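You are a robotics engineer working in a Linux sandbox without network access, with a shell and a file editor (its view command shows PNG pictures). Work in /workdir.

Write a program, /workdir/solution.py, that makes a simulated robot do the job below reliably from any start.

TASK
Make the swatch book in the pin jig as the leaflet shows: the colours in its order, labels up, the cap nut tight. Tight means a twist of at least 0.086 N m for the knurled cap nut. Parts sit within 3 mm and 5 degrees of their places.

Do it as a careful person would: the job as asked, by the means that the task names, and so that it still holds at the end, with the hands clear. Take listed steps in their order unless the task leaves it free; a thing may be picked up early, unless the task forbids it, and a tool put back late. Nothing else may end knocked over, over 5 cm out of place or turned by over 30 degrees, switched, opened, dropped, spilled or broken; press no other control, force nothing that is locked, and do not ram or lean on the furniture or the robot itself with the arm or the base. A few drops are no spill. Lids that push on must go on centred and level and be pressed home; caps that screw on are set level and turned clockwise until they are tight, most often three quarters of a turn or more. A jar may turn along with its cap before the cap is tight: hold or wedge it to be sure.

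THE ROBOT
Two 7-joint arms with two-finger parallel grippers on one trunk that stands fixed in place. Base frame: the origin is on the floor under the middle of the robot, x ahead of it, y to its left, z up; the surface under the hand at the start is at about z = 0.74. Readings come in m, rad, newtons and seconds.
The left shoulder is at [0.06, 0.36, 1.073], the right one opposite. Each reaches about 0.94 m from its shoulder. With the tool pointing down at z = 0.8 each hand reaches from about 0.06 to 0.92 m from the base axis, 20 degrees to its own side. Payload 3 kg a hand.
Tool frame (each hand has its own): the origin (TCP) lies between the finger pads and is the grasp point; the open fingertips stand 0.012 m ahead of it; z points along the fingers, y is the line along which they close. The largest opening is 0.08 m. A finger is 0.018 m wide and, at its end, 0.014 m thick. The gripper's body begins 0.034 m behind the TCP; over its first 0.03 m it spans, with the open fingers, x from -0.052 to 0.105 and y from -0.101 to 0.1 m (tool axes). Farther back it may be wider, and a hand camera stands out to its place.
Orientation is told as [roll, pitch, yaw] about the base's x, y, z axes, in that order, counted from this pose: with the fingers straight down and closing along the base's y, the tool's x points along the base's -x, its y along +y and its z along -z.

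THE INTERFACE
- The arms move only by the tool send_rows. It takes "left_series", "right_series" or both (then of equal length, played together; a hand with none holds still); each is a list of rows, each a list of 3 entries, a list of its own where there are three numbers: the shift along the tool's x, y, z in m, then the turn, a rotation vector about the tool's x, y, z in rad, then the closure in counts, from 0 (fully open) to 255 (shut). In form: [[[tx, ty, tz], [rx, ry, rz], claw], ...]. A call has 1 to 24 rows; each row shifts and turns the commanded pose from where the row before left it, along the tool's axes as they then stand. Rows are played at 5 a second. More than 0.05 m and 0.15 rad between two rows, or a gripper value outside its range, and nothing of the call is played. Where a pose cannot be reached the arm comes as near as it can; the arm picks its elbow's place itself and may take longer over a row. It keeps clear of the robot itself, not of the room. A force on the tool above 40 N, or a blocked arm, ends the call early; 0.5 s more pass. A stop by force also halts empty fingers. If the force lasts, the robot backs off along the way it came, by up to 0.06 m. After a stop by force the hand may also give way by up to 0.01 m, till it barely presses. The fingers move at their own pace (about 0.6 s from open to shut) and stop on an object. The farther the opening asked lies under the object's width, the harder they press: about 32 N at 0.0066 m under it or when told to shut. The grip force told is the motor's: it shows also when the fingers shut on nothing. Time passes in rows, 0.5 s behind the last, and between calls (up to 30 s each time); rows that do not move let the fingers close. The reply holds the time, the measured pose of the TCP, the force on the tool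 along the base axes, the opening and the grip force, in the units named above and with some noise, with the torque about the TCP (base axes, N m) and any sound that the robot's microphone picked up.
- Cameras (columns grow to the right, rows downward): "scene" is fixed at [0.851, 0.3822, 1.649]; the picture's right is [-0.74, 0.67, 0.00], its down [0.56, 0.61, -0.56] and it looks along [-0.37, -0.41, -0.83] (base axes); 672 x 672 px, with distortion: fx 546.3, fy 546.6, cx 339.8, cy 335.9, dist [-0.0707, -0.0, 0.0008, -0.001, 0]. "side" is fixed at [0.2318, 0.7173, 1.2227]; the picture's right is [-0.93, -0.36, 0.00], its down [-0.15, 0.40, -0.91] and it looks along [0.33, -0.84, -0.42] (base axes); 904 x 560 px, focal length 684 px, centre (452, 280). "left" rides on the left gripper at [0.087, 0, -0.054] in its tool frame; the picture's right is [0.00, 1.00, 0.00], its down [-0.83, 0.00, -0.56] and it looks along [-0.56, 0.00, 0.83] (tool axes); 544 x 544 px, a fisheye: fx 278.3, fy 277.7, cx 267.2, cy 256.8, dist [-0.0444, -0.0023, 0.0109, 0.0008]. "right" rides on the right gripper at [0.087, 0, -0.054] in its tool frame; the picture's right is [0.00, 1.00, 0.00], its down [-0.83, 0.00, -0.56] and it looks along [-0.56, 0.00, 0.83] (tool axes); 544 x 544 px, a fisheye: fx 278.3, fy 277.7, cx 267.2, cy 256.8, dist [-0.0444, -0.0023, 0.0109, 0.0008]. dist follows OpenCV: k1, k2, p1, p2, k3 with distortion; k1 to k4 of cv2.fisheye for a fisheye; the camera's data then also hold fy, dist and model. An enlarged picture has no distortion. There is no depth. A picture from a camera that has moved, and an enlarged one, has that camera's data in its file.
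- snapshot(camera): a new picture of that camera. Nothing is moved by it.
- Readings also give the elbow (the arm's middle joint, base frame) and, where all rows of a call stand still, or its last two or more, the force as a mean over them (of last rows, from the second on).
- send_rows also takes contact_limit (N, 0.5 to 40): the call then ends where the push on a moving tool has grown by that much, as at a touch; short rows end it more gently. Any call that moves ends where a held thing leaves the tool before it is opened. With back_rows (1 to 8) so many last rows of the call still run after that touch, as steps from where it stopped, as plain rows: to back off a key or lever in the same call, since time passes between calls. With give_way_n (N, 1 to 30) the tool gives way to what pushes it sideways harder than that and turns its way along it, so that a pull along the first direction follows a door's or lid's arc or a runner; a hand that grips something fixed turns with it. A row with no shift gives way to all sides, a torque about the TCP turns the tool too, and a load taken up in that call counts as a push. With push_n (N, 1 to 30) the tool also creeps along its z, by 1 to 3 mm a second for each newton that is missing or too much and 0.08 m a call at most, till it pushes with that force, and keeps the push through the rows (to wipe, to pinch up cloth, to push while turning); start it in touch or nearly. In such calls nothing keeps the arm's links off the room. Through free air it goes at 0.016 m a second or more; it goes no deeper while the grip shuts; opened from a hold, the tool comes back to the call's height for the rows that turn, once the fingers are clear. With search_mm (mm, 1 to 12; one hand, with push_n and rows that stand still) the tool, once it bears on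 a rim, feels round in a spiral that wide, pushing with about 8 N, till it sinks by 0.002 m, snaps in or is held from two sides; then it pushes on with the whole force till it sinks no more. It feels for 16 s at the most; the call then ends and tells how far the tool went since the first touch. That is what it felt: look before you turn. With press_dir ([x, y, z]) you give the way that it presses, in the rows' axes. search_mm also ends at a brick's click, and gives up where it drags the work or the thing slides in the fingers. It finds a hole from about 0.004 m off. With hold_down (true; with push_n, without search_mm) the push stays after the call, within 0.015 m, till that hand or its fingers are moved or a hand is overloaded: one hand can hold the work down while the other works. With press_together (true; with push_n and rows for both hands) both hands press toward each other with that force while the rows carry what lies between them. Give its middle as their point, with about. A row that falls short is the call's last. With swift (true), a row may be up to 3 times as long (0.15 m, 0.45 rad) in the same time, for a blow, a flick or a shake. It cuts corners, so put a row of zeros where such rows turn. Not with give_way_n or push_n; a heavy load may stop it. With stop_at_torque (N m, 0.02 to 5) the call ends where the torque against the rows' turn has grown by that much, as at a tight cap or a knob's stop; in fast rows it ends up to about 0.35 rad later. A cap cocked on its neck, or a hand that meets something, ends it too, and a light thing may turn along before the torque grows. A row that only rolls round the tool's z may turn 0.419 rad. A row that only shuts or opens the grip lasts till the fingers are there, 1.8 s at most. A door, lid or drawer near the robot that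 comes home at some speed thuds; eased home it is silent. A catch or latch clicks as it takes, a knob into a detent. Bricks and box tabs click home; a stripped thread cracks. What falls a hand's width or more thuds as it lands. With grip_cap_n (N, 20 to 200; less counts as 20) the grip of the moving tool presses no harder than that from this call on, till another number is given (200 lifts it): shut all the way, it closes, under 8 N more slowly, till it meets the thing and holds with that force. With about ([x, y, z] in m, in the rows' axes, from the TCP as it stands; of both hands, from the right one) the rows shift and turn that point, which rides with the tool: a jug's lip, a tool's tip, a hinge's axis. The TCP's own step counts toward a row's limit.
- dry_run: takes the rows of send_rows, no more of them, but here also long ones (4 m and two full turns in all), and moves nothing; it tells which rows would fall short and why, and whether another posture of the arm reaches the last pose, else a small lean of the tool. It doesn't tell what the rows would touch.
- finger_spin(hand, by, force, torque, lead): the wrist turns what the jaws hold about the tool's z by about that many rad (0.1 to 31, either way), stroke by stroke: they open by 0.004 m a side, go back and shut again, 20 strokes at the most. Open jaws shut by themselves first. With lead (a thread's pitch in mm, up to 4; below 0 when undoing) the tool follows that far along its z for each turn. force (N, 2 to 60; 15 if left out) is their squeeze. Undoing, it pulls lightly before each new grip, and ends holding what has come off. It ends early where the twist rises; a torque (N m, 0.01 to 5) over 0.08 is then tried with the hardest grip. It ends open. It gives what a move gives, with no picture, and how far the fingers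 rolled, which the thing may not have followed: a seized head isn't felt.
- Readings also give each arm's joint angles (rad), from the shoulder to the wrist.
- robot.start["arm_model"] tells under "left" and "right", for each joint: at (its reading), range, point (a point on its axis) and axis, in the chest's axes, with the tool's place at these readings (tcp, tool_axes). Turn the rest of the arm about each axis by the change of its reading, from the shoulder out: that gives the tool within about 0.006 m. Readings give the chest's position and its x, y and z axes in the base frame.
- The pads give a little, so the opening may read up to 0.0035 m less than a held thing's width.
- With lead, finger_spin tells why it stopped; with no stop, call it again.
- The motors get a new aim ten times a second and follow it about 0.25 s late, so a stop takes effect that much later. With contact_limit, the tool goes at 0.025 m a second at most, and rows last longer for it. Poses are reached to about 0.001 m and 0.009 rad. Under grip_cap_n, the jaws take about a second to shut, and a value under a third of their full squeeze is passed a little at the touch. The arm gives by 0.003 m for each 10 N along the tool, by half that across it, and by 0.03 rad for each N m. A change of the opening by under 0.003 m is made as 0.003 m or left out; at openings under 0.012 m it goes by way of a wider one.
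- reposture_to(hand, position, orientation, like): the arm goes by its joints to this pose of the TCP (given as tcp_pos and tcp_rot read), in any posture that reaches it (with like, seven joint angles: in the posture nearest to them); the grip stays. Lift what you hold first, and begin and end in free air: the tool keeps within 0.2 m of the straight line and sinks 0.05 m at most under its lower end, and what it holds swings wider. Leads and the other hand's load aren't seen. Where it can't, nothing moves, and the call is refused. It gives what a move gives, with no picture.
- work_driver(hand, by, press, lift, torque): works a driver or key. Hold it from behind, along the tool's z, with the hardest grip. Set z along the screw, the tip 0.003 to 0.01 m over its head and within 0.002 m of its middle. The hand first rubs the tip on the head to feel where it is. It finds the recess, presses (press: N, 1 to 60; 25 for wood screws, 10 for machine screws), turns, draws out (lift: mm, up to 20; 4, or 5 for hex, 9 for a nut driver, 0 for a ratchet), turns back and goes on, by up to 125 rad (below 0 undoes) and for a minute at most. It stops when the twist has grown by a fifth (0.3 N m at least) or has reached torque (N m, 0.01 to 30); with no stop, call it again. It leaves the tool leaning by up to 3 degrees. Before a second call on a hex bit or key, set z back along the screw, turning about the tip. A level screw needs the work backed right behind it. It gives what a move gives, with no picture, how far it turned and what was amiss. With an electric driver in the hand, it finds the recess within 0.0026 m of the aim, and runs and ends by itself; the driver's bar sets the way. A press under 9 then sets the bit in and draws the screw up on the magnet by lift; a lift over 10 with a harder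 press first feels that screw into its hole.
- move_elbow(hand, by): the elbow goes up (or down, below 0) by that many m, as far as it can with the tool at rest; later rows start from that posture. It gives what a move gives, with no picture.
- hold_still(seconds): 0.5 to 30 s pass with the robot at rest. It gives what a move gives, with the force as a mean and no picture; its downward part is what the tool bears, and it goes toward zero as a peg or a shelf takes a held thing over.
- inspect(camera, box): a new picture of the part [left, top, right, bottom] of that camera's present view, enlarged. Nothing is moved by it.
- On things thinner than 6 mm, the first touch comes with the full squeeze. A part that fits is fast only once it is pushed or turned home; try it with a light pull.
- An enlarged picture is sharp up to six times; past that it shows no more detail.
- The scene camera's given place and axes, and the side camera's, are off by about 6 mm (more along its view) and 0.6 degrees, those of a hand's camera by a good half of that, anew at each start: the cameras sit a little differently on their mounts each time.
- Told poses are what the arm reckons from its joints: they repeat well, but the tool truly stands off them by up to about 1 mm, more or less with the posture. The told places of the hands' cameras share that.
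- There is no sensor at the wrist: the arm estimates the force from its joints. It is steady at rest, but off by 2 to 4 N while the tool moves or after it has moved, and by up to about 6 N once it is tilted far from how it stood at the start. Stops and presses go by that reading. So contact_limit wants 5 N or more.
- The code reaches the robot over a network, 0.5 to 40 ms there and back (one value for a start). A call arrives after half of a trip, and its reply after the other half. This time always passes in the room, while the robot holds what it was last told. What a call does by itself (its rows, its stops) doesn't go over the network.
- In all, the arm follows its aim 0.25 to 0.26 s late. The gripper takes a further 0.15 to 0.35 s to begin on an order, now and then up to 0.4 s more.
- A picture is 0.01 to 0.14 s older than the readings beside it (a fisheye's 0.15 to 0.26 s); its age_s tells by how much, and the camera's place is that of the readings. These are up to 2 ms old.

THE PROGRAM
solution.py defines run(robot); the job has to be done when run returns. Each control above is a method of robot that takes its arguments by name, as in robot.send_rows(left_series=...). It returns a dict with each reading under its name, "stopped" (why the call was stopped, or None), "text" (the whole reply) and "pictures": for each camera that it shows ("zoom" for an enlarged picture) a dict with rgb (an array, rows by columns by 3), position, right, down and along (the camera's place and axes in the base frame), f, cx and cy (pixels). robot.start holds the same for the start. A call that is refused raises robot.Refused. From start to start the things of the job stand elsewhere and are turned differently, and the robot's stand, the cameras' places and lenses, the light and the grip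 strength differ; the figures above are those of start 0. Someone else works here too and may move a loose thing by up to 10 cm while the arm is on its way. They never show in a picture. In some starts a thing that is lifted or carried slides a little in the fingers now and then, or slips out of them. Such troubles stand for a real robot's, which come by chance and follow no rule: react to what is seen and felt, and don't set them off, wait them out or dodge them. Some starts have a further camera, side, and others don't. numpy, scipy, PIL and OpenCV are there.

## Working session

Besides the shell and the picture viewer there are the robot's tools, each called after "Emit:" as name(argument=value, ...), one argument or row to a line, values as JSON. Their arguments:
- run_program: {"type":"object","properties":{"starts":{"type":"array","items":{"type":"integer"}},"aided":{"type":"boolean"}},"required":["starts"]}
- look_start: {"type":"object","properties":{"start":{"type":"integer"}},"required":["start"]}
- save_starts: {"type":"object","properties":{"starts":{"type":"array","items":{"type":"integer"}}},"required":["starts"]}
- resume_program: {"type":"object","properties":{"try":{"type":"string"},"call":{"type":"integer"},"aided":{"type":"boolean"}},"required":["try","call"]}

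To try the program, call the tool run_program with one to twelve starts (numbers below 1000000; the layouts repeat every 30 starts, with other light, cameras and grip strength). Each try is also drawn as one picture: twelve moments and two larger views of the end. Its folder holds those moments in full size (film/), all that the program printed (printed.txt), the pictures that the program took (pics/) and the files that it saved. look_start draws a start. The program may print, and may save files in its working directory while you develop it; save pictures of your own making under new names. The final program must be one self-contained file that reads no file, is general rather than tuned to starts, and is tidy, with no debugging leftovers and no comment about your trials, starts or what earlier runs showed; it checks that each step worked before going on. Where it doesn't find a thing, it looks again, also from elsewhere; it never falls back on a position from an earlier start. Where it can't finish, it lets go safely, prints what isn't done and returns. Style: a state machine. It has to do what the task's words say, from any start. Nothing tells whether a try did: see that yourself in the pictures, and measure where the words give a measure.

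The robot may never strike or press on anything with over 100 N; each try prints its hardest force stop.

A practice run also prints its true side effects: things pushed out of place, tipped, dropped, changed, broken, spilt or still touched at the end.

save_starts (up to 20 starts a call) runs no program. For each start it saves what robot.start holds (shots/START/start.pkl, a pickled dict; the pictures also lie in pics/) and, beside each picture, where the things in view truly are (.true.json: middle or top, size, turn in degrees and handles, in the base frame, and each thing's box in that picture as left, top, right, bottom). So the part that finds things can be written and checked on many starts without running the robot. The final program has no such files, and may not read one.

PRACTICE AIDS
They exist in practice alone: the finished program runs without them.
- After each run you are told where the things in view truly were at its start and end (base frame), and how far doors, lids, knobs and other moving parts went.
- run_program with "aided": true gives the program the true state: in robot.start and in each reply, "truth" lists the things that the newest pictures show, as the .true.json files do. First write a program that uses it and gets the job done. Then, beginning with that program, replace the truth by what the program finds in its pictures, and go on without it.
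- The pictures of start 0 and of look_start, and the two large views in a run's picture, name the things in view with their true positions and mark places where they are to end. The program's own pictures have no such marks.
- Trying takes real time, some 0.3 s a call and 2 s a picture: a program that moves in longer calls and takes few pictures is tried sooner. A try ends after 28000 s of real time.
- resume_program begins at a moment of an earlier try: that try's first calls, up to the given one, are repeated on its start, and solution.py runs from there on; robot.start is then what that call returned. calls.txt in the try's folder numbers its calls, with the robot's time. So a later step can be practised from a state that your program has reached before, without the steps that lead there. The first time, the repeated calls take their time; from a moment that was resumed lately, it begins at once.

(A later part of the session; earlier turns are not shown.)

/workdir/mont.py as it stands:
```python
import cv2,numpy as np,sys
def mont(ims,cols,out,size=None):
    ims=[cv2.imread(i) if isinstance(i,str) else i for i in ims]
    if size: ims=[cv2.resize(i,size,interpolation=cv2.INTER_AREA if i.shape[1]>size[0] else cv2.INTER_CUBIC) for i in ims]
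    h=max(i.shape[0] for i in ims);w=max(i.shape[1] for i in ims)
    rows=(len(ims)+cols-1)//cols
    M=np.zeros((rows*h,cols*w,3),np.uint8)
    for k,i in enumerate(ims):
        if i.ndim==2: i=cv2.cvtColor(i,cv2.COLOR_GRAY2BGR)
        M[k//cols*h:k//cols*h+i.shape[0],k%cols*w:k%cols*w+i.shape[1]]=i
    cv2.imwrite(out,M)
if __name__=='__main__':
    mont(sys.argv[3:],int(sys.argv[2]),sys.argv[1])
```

View /workdir/v/a.png

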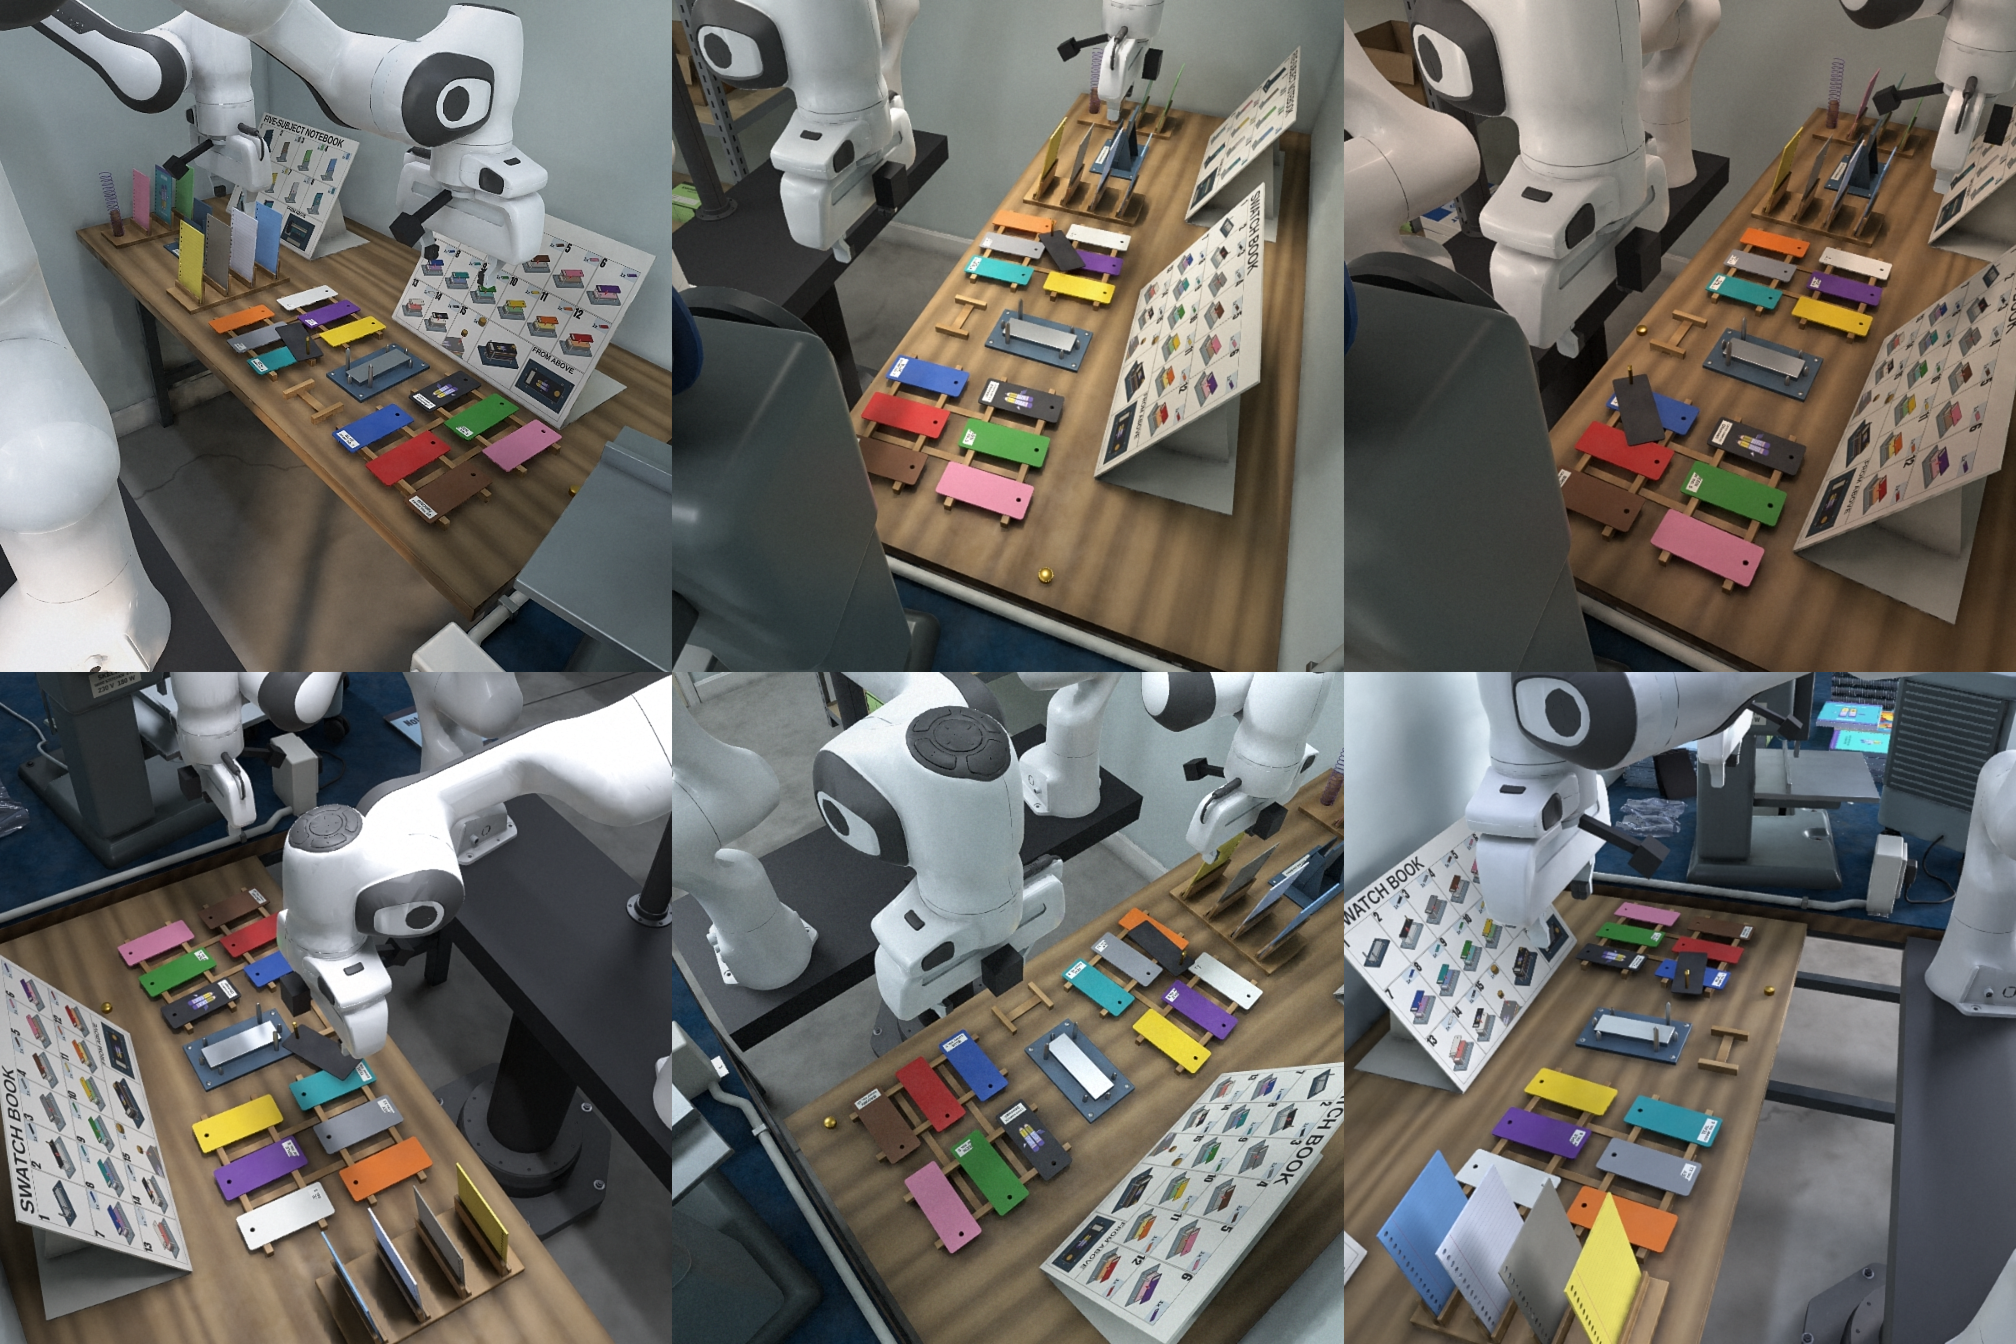

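```bash
cd /workdir; cat > tab.py <<'E'
import json,pickle,glob,numpy as np
for i in range(30):
    d=pickle.load(open(f'shots/{i}/start.pkl','rb'))
    th={}
    for f in glob.glob(f'shots/{i}/pics/*.true.json'):
        for t in json.load(open(f))['things']:
            th[(t['name'],tuple(t.get('centre',t.get('top',[0]))))]=t
    print('==',i,[k for k in d if k in('side','scene')], 'L',d['left_tcp_pos'],d['left_tcp_rot'],'R',d['right_tcp_pos'],d['right_tcp_rot'],d['chest position'])
    n=0
    for k,t in th.items():
        if t['name']=='sample board': n+=1; continue
        if 'stitcher d' in t['name']: continue
        print('   ',t['name'],t.get('centre'),t.get('yaw'),t.get('tilt'),t.get('foot_top_z'))
    print('    boards',n, [t['yaw'] for t in th.values() if t['name']=='sample board'])
E
python3 tab.py; python3 -c "
from mont import *
mont([f'shots/{i}/pics/000_scene.png' for i in range(7,19)],4,'v/b.png',(500,500))
mont([f'shots/{i}/pics/000_scene.png' for i in range(19,30)],4,'v/c.png',(500,500))
"
```

```text
== 0 [] L [0.4788, 0.0817, 1.0347] [0.0, -0.002, 0.0] R [0.4892, -0.3844, 1.0748] [0.0, 0.0, 0.0] [0.0002, 0.0002, 1.0729]
    back cover [0.51, -0.211, 0.775] 39.0 2 [0.753, 0.797]
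    title cover [0.688, -0.245, 0.755] -87.0 0 [0.754, 0.756]
    knurled cap nut [0.44, -0.323, 0.746] 71.0 0 [0.74, 0.751]
    stitcher flywheel [0.59, -0.588, 1.195] None None None
    boards 11 [-87.0, -87.0, -89.0, -86.0, -88.0, -88.0, -86.0, -88.0, -87.0, -87.0, -88.0]
== 1 [] L [0.4832, 0.0447, 1.0377] [0.0, 0.0, 0.0] R [0.5643, -0.3723, 1.0521] [0.0, 0.0, 0.0] [-0.0002, -0.0, 1.073]
    back cover [0.559, -0.02, 0.776] 166.0 0 [0.756, 0.796]
    title cover [0.669, -0.293, 0.755] -92.0 0 [0.754, 0.756]
    knurled cap nut [0.655, -0.559, 0.746] 50.0 0 [0.74, 0.751]
    drying rack [0.589, -0.373, 0.747] -92.0 0 [0.74, 0.754]
    drying rack [0.592, 0.035, 0.747] -93.0 0 [0.74, 0.754]
    boards 11 [-93.0, -91.0, -93.0, -92.0, -92.0, -94.0, -91.0, -94.0, -93.0, -91.0, -94.0]
== 2 [] L [0.6663, 0.1291, 1.072] [0.0, 0.0, 0.0] R [0.4803, -0.3401, 1.0813] [0.0, 0.002, -0.002] [-0.0002, -0.0001, 1.073]
    back cover [0.591, 0.116, 0.776] 41.0 0 [0.756, 0.796]
    title cover [0.648, -0.264, 0.755] -87.0 0 [0.754, 0.756]
    knurled cap nut [0.771, -0.507, 0.746] 103.0 0 [0.74, 0.751]
    punched section [0.681, 0.33, 0.829] -90.0 80 [0.756, 0.902]
    punched section [0.619, 0.33, 0.829] -90.0 80 [0.756, 0.902]
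    boards 11 [-87.0, -86.0, -88.0, -86.0, -87.0, -88.0, -86.0, -88.0, -87.0, -87.0, -88.0]
== 3 [] L [0.6545, -0.0033, 1.0659] [0.0, 0.0, 0.0] R [0.4222, -0.45, 1.0818] [0.0, -0.002, 0.0] [-0.0001, -0.0, 1.0729]
    back cover [0.356, -0.296, 0.776] 41.0 0 [0.756, 0.796]
    title cover [0.529, -0.281, 0.755] -89.0 0 [0.754, 0.756]
    knurled cap nut [0.274, -0.137, 0.746] 59.0 0 [0.74, 0.751]
    stitcher flywheel [0.44, -0.638, 1.195] None None None
    boards 11 [-89.0, -88.0, -90.0, -88.0, -89.0, -90.0, -88.0, -90.0, -88.0, -89.0, -90.0]
== 4 [] L [0.5835, 0.1387, 1.0282] [-0.002, 0.0, -0.002] R [0.5364, -0.2919, 1.0249] [0.0, 0.0, 0.0] [-0.0002, -0.0001, 1.0732]
    back cover [0.526, 0.002, 0.775] -156.0 7 [0.748, 0.802]
    title cover [0.65, -0.18, 0.755] -84.0 0 [0.754, 0.756]
    knurled cap nut [0.79, -0.252, 0.746] -39.0 0 [0.74, 0.751]
    drying rack [0.581, -0.27, 0.747] -84.0 0 [0.74, 0.754]
    drying rack [0.616, 0.143, 0.747] -91.0 0 [0.74, 0.754]
    boards 11 [-91.0, -83.0, -85.0, -90.0, -84.0, -92.0, -83.0, -92.0, -91.0, -84.0, -92.0]
== 5 [] L [0.5299, 0.2402, 1.0205] [0.0, 0.0, 0.0] R [0.5507, -0.2267, 1.1031] [0.0, 0.0, 0.0] [0.0002, 0.0001, 1.0729]
    back cover [0.492, 0.202, 0.776] -90.0 0 [0.756, 0.796]
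    title cover [0.626, -0.205, 0.755] -91.0 0 [0.754, 0.756]
    knurled cap nut [0.411, -0.432, 0.746] 86.0 0 [0.74, 0.751]
    back board [0.507, 0.38, 0.829] -90.0 80 [0.756, 0.902]
    punched section [0.569, 0.38, 0.829] -90.0 80 [0.756, 0.902]
    boards 11 [-81.0, -90.0, -92.0, -80.0, -91.0, -82.0, -90.0, -82.0, -81.0, -90.0, -82.0]
== 6 [] L [0.554, 0.1606, 1.1031] [0.0, 0.0, 0.0] R [0.4965, -0.3052, 1.0989] [0.0, 0.0, 0.0] [-0.0001, -0.0001, 1.0729]
    back cover [0.534, -0.241, 0.776] 9.0 0 [0.756, 0.796]
    title cover [0.685, -0.253, 0.755] -95.0 0 [0.754, 0.756]
    knurled cap nut [0.393, -0.241, 0.746] -164.0 0 [0.74, 0.751]
    punched section [0.569, 0.38, 0.829] -90.0 80 [0.756, 0.902]
    back board [0.507, 0.38, 0.829] -90.0 80 [0.756, 0.902]
    boards 11 [-95.0, -94.0, -96.0, -94.0, -95.0, -96.0, -94.0, -96.0, -95.0, -94.0, -96.0]
== 7 [] L [0.4082, 0.0394, 1.0524] [0.0, 0.002, -0.002] R [0.4883, -0.3909, 1.0183] [0.0, 0.0, 0.0] [0.0, -0.0, 1.073]
    back cover [0.337, -0.34, 0.776] 170.0 0 [0.756, 0.796]
    title cover [0.553, -0.217, 0.755] -97.0 0 [0.754, 0.756]
    knurled cap nut [0.649, -0.434, 0.746] 12.0 0 [0.74, 0.751]
    drying rack [0.466, -0.289, 0.747] -97.0 0 [0.74, 0.754]
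    boards 11 [-88.0, -96.0, -98.0, -87.0, -97.0, -89.0, -96.0, -89.0, -88.0, -96.0, -89.0]
== 8 [] L [0.5705, 0.2539, 1.0595] [0.0, 0.0, 0.0] R [0.5579, -0.2099, 1.108] [0.0, 0.0, 0.0] [-0.0, -0.0001, 1.0731]
    back cover [0.514, 0.214, 0.776] -94.0 0 [0.756, 0.796]
    title cover [0.619, -0.204, 0.755] -94.0 0 [0.754, 0.756]
    knurled cap nut [0.458, -0.449, 0.746] 109.0 0 [0.74, 0.751]
    punched section [0.569, 0.38, 0.829] -90.0 80 [0.756, 0.902]
    punched section [0.631, 0.38, 0.829] -90.0 80 [0.756, 0.902]
    boards 11 [-87.0, -93.0, -95.0, -86.0, -94.0, -88.0, -93.0, -88.0, -87.0, -94.0, -88.0]
== 9 [] L [0.5603, 0.1532, 1.0939] [0.0, 0.0, 0.0] R [0.4306, -0.2917, 1.0275] [0.0, 0.0, 0.0] [-0.0, 0.0, 1.073]
    back cover [0.391, 0.125, 0.776] 103.0 0 [0.756, 0.796]
    title cover [0.552, -0.249, 0.755] -83.0 0 [0.754, 0.756]
    knurled cap nut [0.705, -0.243, 0.746] -125.0 0 [0.74, 0.751]
    drying rack [0.485, -0.341, 0.747] -83.0 0 [0.74, 0.754]
    punched section [0.581, 0.33, 0.829] -90.0 80 [0.756, 0.902]
    boards 11 [-92.0, -82.0, -84.0, -91.0, -83.0, -93.0, -82.0, -93.0, -92.0, -82.0, -93.0]
== 10 [] L [0.6354, 0.2477, 1.05] [0.0, 0.0, 0.0] R [0.5103, -0.2641, 1.0842] [0.0, 0.0, 0.0] [-0.0001, 0.0, 1.073]
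    back cover [0.632, 0.016, 0.776] 27.0 0 [0.756, 0.796]
    title cover [0.63, -0.189, 0.755] -96.0 0 [0.754, 0.756]
    knurled cap nut [0.519, -0.437, 0.746] 118.0 0 [0.74, 0.751]
    punched section [0.631, 0.38, 0.829] -90.0 80 [0.756, 0.902]
    punched section [0.569, 0.38, 0.829] -90.0 80 [0.756, 0.902]
    boards 11 [-96.0, -95.0, -97.0, -95.0, -96.0, -96.0, -95.0, -97.0, -95.0, -95.0, -97.0]
== 11 [] L [0.407, 0.0527, 1.0489] [0.0, 0.0, 0.0] R [0.4408, -0.2817, 1.0907] [0.0, 0.0, 0.0] [-0.0001, 0.0, 1.0728]
    back cover [0.504, -0.374, 0.776] 58.0 0 [0.756, 0.796]
    title cover [0.659, -0.221, 0.755] -94.0 0 [0.754, 0.756]
    knurled cap nut [0.689, -0.459, 0.746] -17.0 0 [0.74, 0.751]
    cover rest [0.483, -0.07, 0.747] -90.0 0 [0.74, 0.754]
    stitcher flywheel [0.59, -0.588, 1.195] None None None
    boards 11 [-90.0, -93.0, -95.0, -89.0, -94.0, -91.0, -93.0, -91.0, -90.0, -94.0, -91.0]
== 12 [] L [0.6699, 0.1871, 1.0715] [0.0, 0.0, 0.0] R [0.5127, -0.3131, 1.0318] [0.0, 0.0, -0.002] [-0.0001, 0.0001, 1.0731]
    back cover [0.418, 0.112, 0.776] -1.0 0 [0.756, 0.796]
    title cover [0.559, -0.254, 0.755] -90.0 0 [0.754, 0.756]
    knurled cap nut [0.639, -0.476, 0.746] 46.0 0 [0.74, 0.751]
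    drying rack [0.481, -0.337, 0.747] -90.0 0 [0.74, 0.754]
    punched section [0.581, 0.33, 0.829] -90.0 80 [0.756, 0.902]
    boards 11 [-89.0, -89.0, -91.0, -88.0, -90.0, -89.0, -88.0, -90.0, -88.0, -89.0, -90.0]
== 13 [] L [0.5675, 0.1268, 1.0304] [0.0, 0.0, 0.0] R [0.5017, -0.4173, 1.0551] [0.0, 0.0, 0.0] [-0.0001, 0.0001, 1.073]
    back cover [0.548, -0.374, 0.776] -90.0 5 [0.754, 0.798]
    title cover [0.697, -0.237, 0.755] -88.0 0 [0.754, 0.756]
    knurled cap nut [0.908, -0.323, 0.746] -65.0 0 [0.74, 0.751]
    stitcher flywheel [0.64, -0.588, 1.195] None None None
    boards 11 [-84.0, -88.0, -90.0, -83.0, -89.0, -84.0, -87.0, -85.0, -83.0, -89.0, -85.0]
== 14 [] L [0.6782, 0.1101, 1.0743] [0.0, 0.0, 0.0] R [0.3896, -0.398, 1.0523] [0.0, 0.0, 0.0] [-0.0, -0.0001, 1.0731]
    back cover [0.539, -0.461, 0.776] -34.0 0 [0.756, 0.796]
    title cover [0.636, -0.282, 0.755] -100.0 0 [0.754, 0.756]
    knurled cap nut [0.572, -0.182, 0.746] 140.0 0 [0.74, 0.751]
    stitcher flywheel [0.54, -0.638, 1.195] None None None
    punched section [0.631, 0.33, 0.829] -90.0 80 [0.756, 0.902]
    boards 11 [-94.0, -99.0, -101.0, -93.0, -100.0, -95.0, -98.0, -95.0, -94.0, -99.0, -95.0]
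== 15 [] L [0.4093, 0.0322, 1.0536] [0.0, 0.0, -0.002] R [0.528, -0.3401, 1.0836] [0.0, -0.002, 0.0] [0.0001, -0.0, 1.073]
    back cover [0.312, -0.348, 0.776] -149.0 0 [0.756, 0.796]
    title cover [0.511, -0.196, 0.755] -92.0 0 [0.754, 0.756]
    knurled cap nut [0.614, -0.324, 0.746] -27.0 0 [0.74, 0.751]
    stitcher flywheel [0.44, -0.588, 1.195] None None None
    cover rest [0.333, -0.07, 0.747] -90.0 0 [0.74, 0.754]
    boards 11 [-96.0, -91.0, -93.0, -95.0, -92.0, -96.0, -91.0, -97.0, -95.0, -92.0, -97.0]
== 16 [] L [0.4792, 0.0766, 0.999] [0.0, 0.0, 0.0] R [0.4896, -0.3298, 1.0462] [0.0, 0.002, -0.002] [-0.0001, 0.0001, 1.0731]
    back cover [0.449, -0.362, 0.776] 119.0 0 [0.756, 0.796]
    title cover [0.615, -0.226, 0.755] -92.0 0 [0.754, 0.756]
    knurled cap nut [0.595, -0.475, 0.746] 26.0 0 [0.74, 0.751]
    drying rack [0.548, 0.118, 0.747] -90.0 0 [0.74, 0.754]
    cover rest [0.433, -0.07, 0.747] -90.0 0 [0.74, 0.754]
    boards 11 [-90.0, -92.0, -94.0, -89.0, -93.0, -90.0, -91.0, -91.0, -89.0, -92.0, -91.0]
== 17 [] L [0.5779, 0.2062, 1.0749] [0.0, 0.002, -0.001] R [0.5853, -0.2671, 1.0105] [0.0, 0.002, -0.002] [0.0, -0.0001, 1.0731]
    back cover [0.535, 0.166, 0.776] -30.0 0 [0.756, 0.796]
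    title cover [0.562, -0.221, 0.755] -96.0 0 [0.754, 0.756]
    knurled cap nut [0.414, -0.486, 0.746] -37.0 0 [0.74, 0.751]
    drying rack [0.476, -0.294, 0.747] -96.0 0 [0.74, 0.754]
    punched section [0.581, 0.38, 0.829] -90.0 80 [0.756, 0.902]
    boards 11 [-95.0, -95.0, -97.0, -94.0, -96.0, -95.0, -95.0, -96.0, -94.0, -95.0, -96.0]
== 18 [] L [0.5263, 0.127, 1.0393] [0.0, 0.0, 0.0] R [0.4834, -0.2407, 1.0505] [0.0, 0.0, 0.002] [0.0, 0.0001, 1.073]
    back cover [0.463, 0.097, 0.776] 71.0 0 [0.756, 0.796]
    title cover [0.558, -0.253, 0.755] -94.0 0 [0.754, 0.756]
    knurled cap nut [0.444, -0.492, 0.746] 150.0 0 [0.74, 0.751]
    punched section [0.519, 0.33, 0.829] -90.0 80 [0.756, 0.902]
    punched section [0.581, 0.33, 0.829] -90.0 80 [0.756, 0.902]
    boards 11 [-98.0, -93.0, -95.0, -97.0, -94.0, -99.0, -92.0, -99.0, -98.0, -93.0, -99.0]
== 19 [] L [0.5521, 0.1635, 1.0388] [0.0, 0.004, 0.002] R [0.5286, -0.425, 1.0584] [0.0, 0.002, 0.0] [-0.0001, 0.0, 1.0729]
    back cover [0.522, -0.289, 0.776] 25.0 0 [0.756, 0.796]
    title cover [0.544, -0.2, 0.755] -88.0 0 [0.754, 0.756]
    knurled cap nut [0.511, -0.447, 0.746] 11.0 0 [0.74, 0.751]
    drying rack [0.509, 0.176, 0.747] -90.0 0 [0.74, 0.754]
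    punched section [0.581, 0.38, 0.829] -90.0 80 [0.756, 0.902]
    boards 11 [-90.0, -88.0, -90.0, -89.0, -89.0, -90.0, -87.0, -91.0, -89.0, -88.0, -91.0]
== 20 [] L [0.6349, 0.1398, 1.0223] [0.0, 0.002, 0.0] R [0.4807, -0.2718, 1.018] [0.0, 0.0, -0.001] [-0.0, -0.0, 1.0731]
    back cover [0.732, -0.225, 0.776] 27.0 0 [0.756, 0.796]
    title cover [0.709, -0.189, 0.755] -92.0 0 [0.754, 0.756]
    knurled cap nut [0.801, -0.447, 0.746] 65.0 0 [0.74, 0.751]
    drying rack [0.626, 0.157, 0.747] -85.0 0 [0.74, 0.754]
    back board [0.607, 0.38, 0.829] -90.0 80 [0.756, 0.902]
    boards 11 [-85.0, -91.0, -93.0, -84.0, -92.0, -86.0, -91.0, -86.0, -85.0, -92.0, -86.0]
== 21 [] L [0.5002, 0.1272, 1.0788] [0.0, 0.0, 0.0] R [0.4653, -0.2386, 0.999] [0.0, 0.002, 0.0] [-0.0, 0.0, 1.073]
    back cover [0.718, 0.078, 0.776] 159.0 0 [0.756, 0.796]
    title cover [0.701, -0.203, 0.755] -96.0 0 [0.754, 0.756]
    knurled cap nut [0.777, -0.356, 0.746] -175.0 0 [0.74, 0.751]
    drying rack [0.615, -0.277, 0.747] -96.0 0 [0.74, 0.754]
    cover rest [0.483, -0.07, 0.747] -90.0 0 [0.74, 0.754]
    boards 11 [-100.0, -95.0, -97.0, -97.0, -96.0, -101.0, -94.0, -101.0, -100.0, -95.0, -101.0]
== 22 [] L [0.5951, 0.1326, 1.0525] [0.002, 0.0, 0.0] R [0.4496, -0.4, 1.0673] [-0.002, 0.0, 0.0] [-0.0, 0.0001, 1.073]
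    back cover [0.608, -0.356, 0.776] -78.0 0 [0.756, 0.796]
    title cover [0.739, -0.257, 0.755] -94.0 0 [0.754, 0.756]
    knurled cap nut [0.818, -0.506, 0.746] 75.0 0 [0.74, 0.751]
    back board [0.607, 0.33, 0.829] -90.0 80 [0.756, 0.902]
    punched section [0.545, 0.33, 0.829] -90.0 80 [0.756, 0.902]
    boards 11 [-80.0, -93.0, -95.0, -79.0, -94.0, -81.0, -93.0, -81.0, -80.0, -94.0, -81.0]
== 23 [] L [0.6276, 0.2725, 1.0959] [0.0, 0.0, 0.0] R [0.5195, -0.3011, 1.0406] [0.0, 0.0, 0.0] [0.0001, -0.0001, 1.0729]
    back cover [0.587, 0.063, 0.776] 157.0 0 [0.756, 0.796]
    title cover [0.726, -0.223, 0.755] -89.0 0 [0.754, 0.756]
    knurled cap nut [0.474, -0.302, 0.746] 73.0 0 [0.74, 0.751]
    back board [0.607, 0.38, 0.829] -90.0 80 [0.756, 0.902]
    punched section [0.669, 0.38, 0.829] -90.0 80 [0.756, 0.902]
    boards 11 [-91.0, -88.0, -90.0, -90.0, -89.0, -91.0, -88.0, -92.0, -90.0, -88.0, -92.0]
== 24 [] L [0.5402, 0.1373, 1.014] [0.0, 0.0, 0.0] R [0.5526, -0.4155, 1.0759] [0.002, 0.0, 0.0] [0.0001, 0.0, 1.073]
    back cover [0.487, -0.236, 0.776] 134.0 0 [0.756, 0.796]
    title cover [0.619, -0.198, 0.755] -90.0 0 [0.754, 0.756]
    knurled cap nut [0.428, -0.427, 0.746] 70.0 0 [0.74, 0.751]
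    drying rack [0.528, 0.164, 0.747] -88.0 0 [0.74, 0.754]
    punched section [0.569, 0.38, 0.829] -90.0 80 [0.756, 0.902]
    boards 11 [-88.0, -89.0, -91.0, -87.0, -90.0, -89.0, -89.0, -89.0, -88.0, -90.0, -89.0]
== 25 [] L [0.5515, 0.18, 1.0043] [0.0, 0.0, -0.002] R [0.4518, -0.2644, 1.047] [0.0, 0.002, 0.0] [0.0002, -0.0, 1.0731]
    back cover [0.345, 0.175, 0.776] 178.0 0 [0.756, 0.796]
    title cover [0.549, -0.246, 0.755] -85.0 0 [0.754, 0.756]
    knurled cap nut [0.346, -0.495, 0.746] 143.0 0 [0.74, 0.751]
    punched section [0.581, 0.33, 0.829] -90.0 80 [0.756, 0.902]
    punched section [0.519, 0.33, 0.829] -90.0 80 [0.756, 0.902]
    boards 11 [-86.0, -84.0, -86.0, -85.0, -85.0, -87.0, -84.0, -87.0, -86.0, -84.0, -87.0]
== 26 [] L [0.5968, 0.0413, 1.077] [0.002, 0.0, 0.0] R [0.4144, -0.3581, 1.0876] [0.0, 0.002, 0.0] [0.0, 0.0001, 1.073]
    back cover [0.473, -0.346, 0.776] -177.0 0 [0.756, 0.796]
    title cover [0.597, -0.227, 0.755] -86.0 0 [0.754, 0.756]
    knurled cap nut [0.5, -0.479, 0.746] 70.0 0 [0.74, 0.751]
    stitcher flywheel [0.54, -0.588, 1.195] None None None
    boards 11 [-90.0, -85.0, -87.0, -89.0, -86.0, -90.0, -85.0, -91.0, -89.0, -85.0, -91.0]
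== 27 [] L [0.5754, 0.111, 1.0568] [0.0, 0.0, 0.0] R [0.4508, -0.2647, 1.1008] [0.0, 0.0, 0.0] [0.0001, -0.0001, 1.0731]
    back cover [0.581, -0.276, 0.776] -153.0 0 [0.756, 0.796]
    title cover [0.729, -0.203, 0.755] -85.0 0 [0.754, 0.756]
    knurled cap nut [0.523, -0.461, 0.746] 85.0 0 [0.74, 0.751]
    drying rack [0.662, 0.137, 0.747] -90.0 0 [0.74, 0.754]
    punched section [0.545, 0.38, 0.829] -90.0 80 [0.756, 0.902]
    boards 11 [-90.0, -85.0, -87.0, -89.0, -86.0, -91.0, -84.0, -91.0, -90.0, -85.0, -91.0]
== 28 [] L [0.6555, 0.1311, 1.0] [0.0, 0.0, 0.0] R [0.4772, -0.3992, 1.0691] [0.0, 0.0, 0.0] [0.0001, -0.0001, 1.0728]
    back cover [0.445, 0.007, 0.776] 157.0 0 [0.756, 0.796]
    title cover [0.601, -0.337, 0.755] -89.0 0 [0.754, 0.756]
    knurled cap nut [0.515, -0.57, 0.746] -84.0 0 [0.74, 0.751]
    punched section [0.631, 0.28, 0.829] -90.0 80 [0.756, 0.902]
    punched section [0.569, 0.28, 0.829] -90.0 80 [0.756, 0.902]
    boards 11 [-89.0, -88.0, -90.0, -88.0, -89.0, -89.0, -88.0, -90.0, -88.0, -89.0, -90.0]
== 29 [] L [0.6223, 0.1612, 0.9988] [0.0, 0.0, 0.0] R [0.4404, -0.3035, 1.0893] [0.0, 0.0, -0.004] [-0.0, 0.0001, 1.0729]
    back cover [0.596, -0.319, 0.776] -33.0 0 [0.756, 0.796]
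    title cover [0.741, -0.243, 0.755] -93.0 0 [0.754, 0.756]
    knurled cap nut [0.602, -0.5, 0.746] -119.0 0 [0.74, 0.751]
    back board [0.607, 0.33, 0.829] -90.0 80 [0.756, 0.902]
    punched section [0.669, 0.33, 0.829] -90.0 80 [0.756, 0.902]
    boards 11 [-89.0, -92.0, -94.0, -88.0, -91.0, -89.0, -92.0, -90.0, -88.0, -92.0, -90.0]
```

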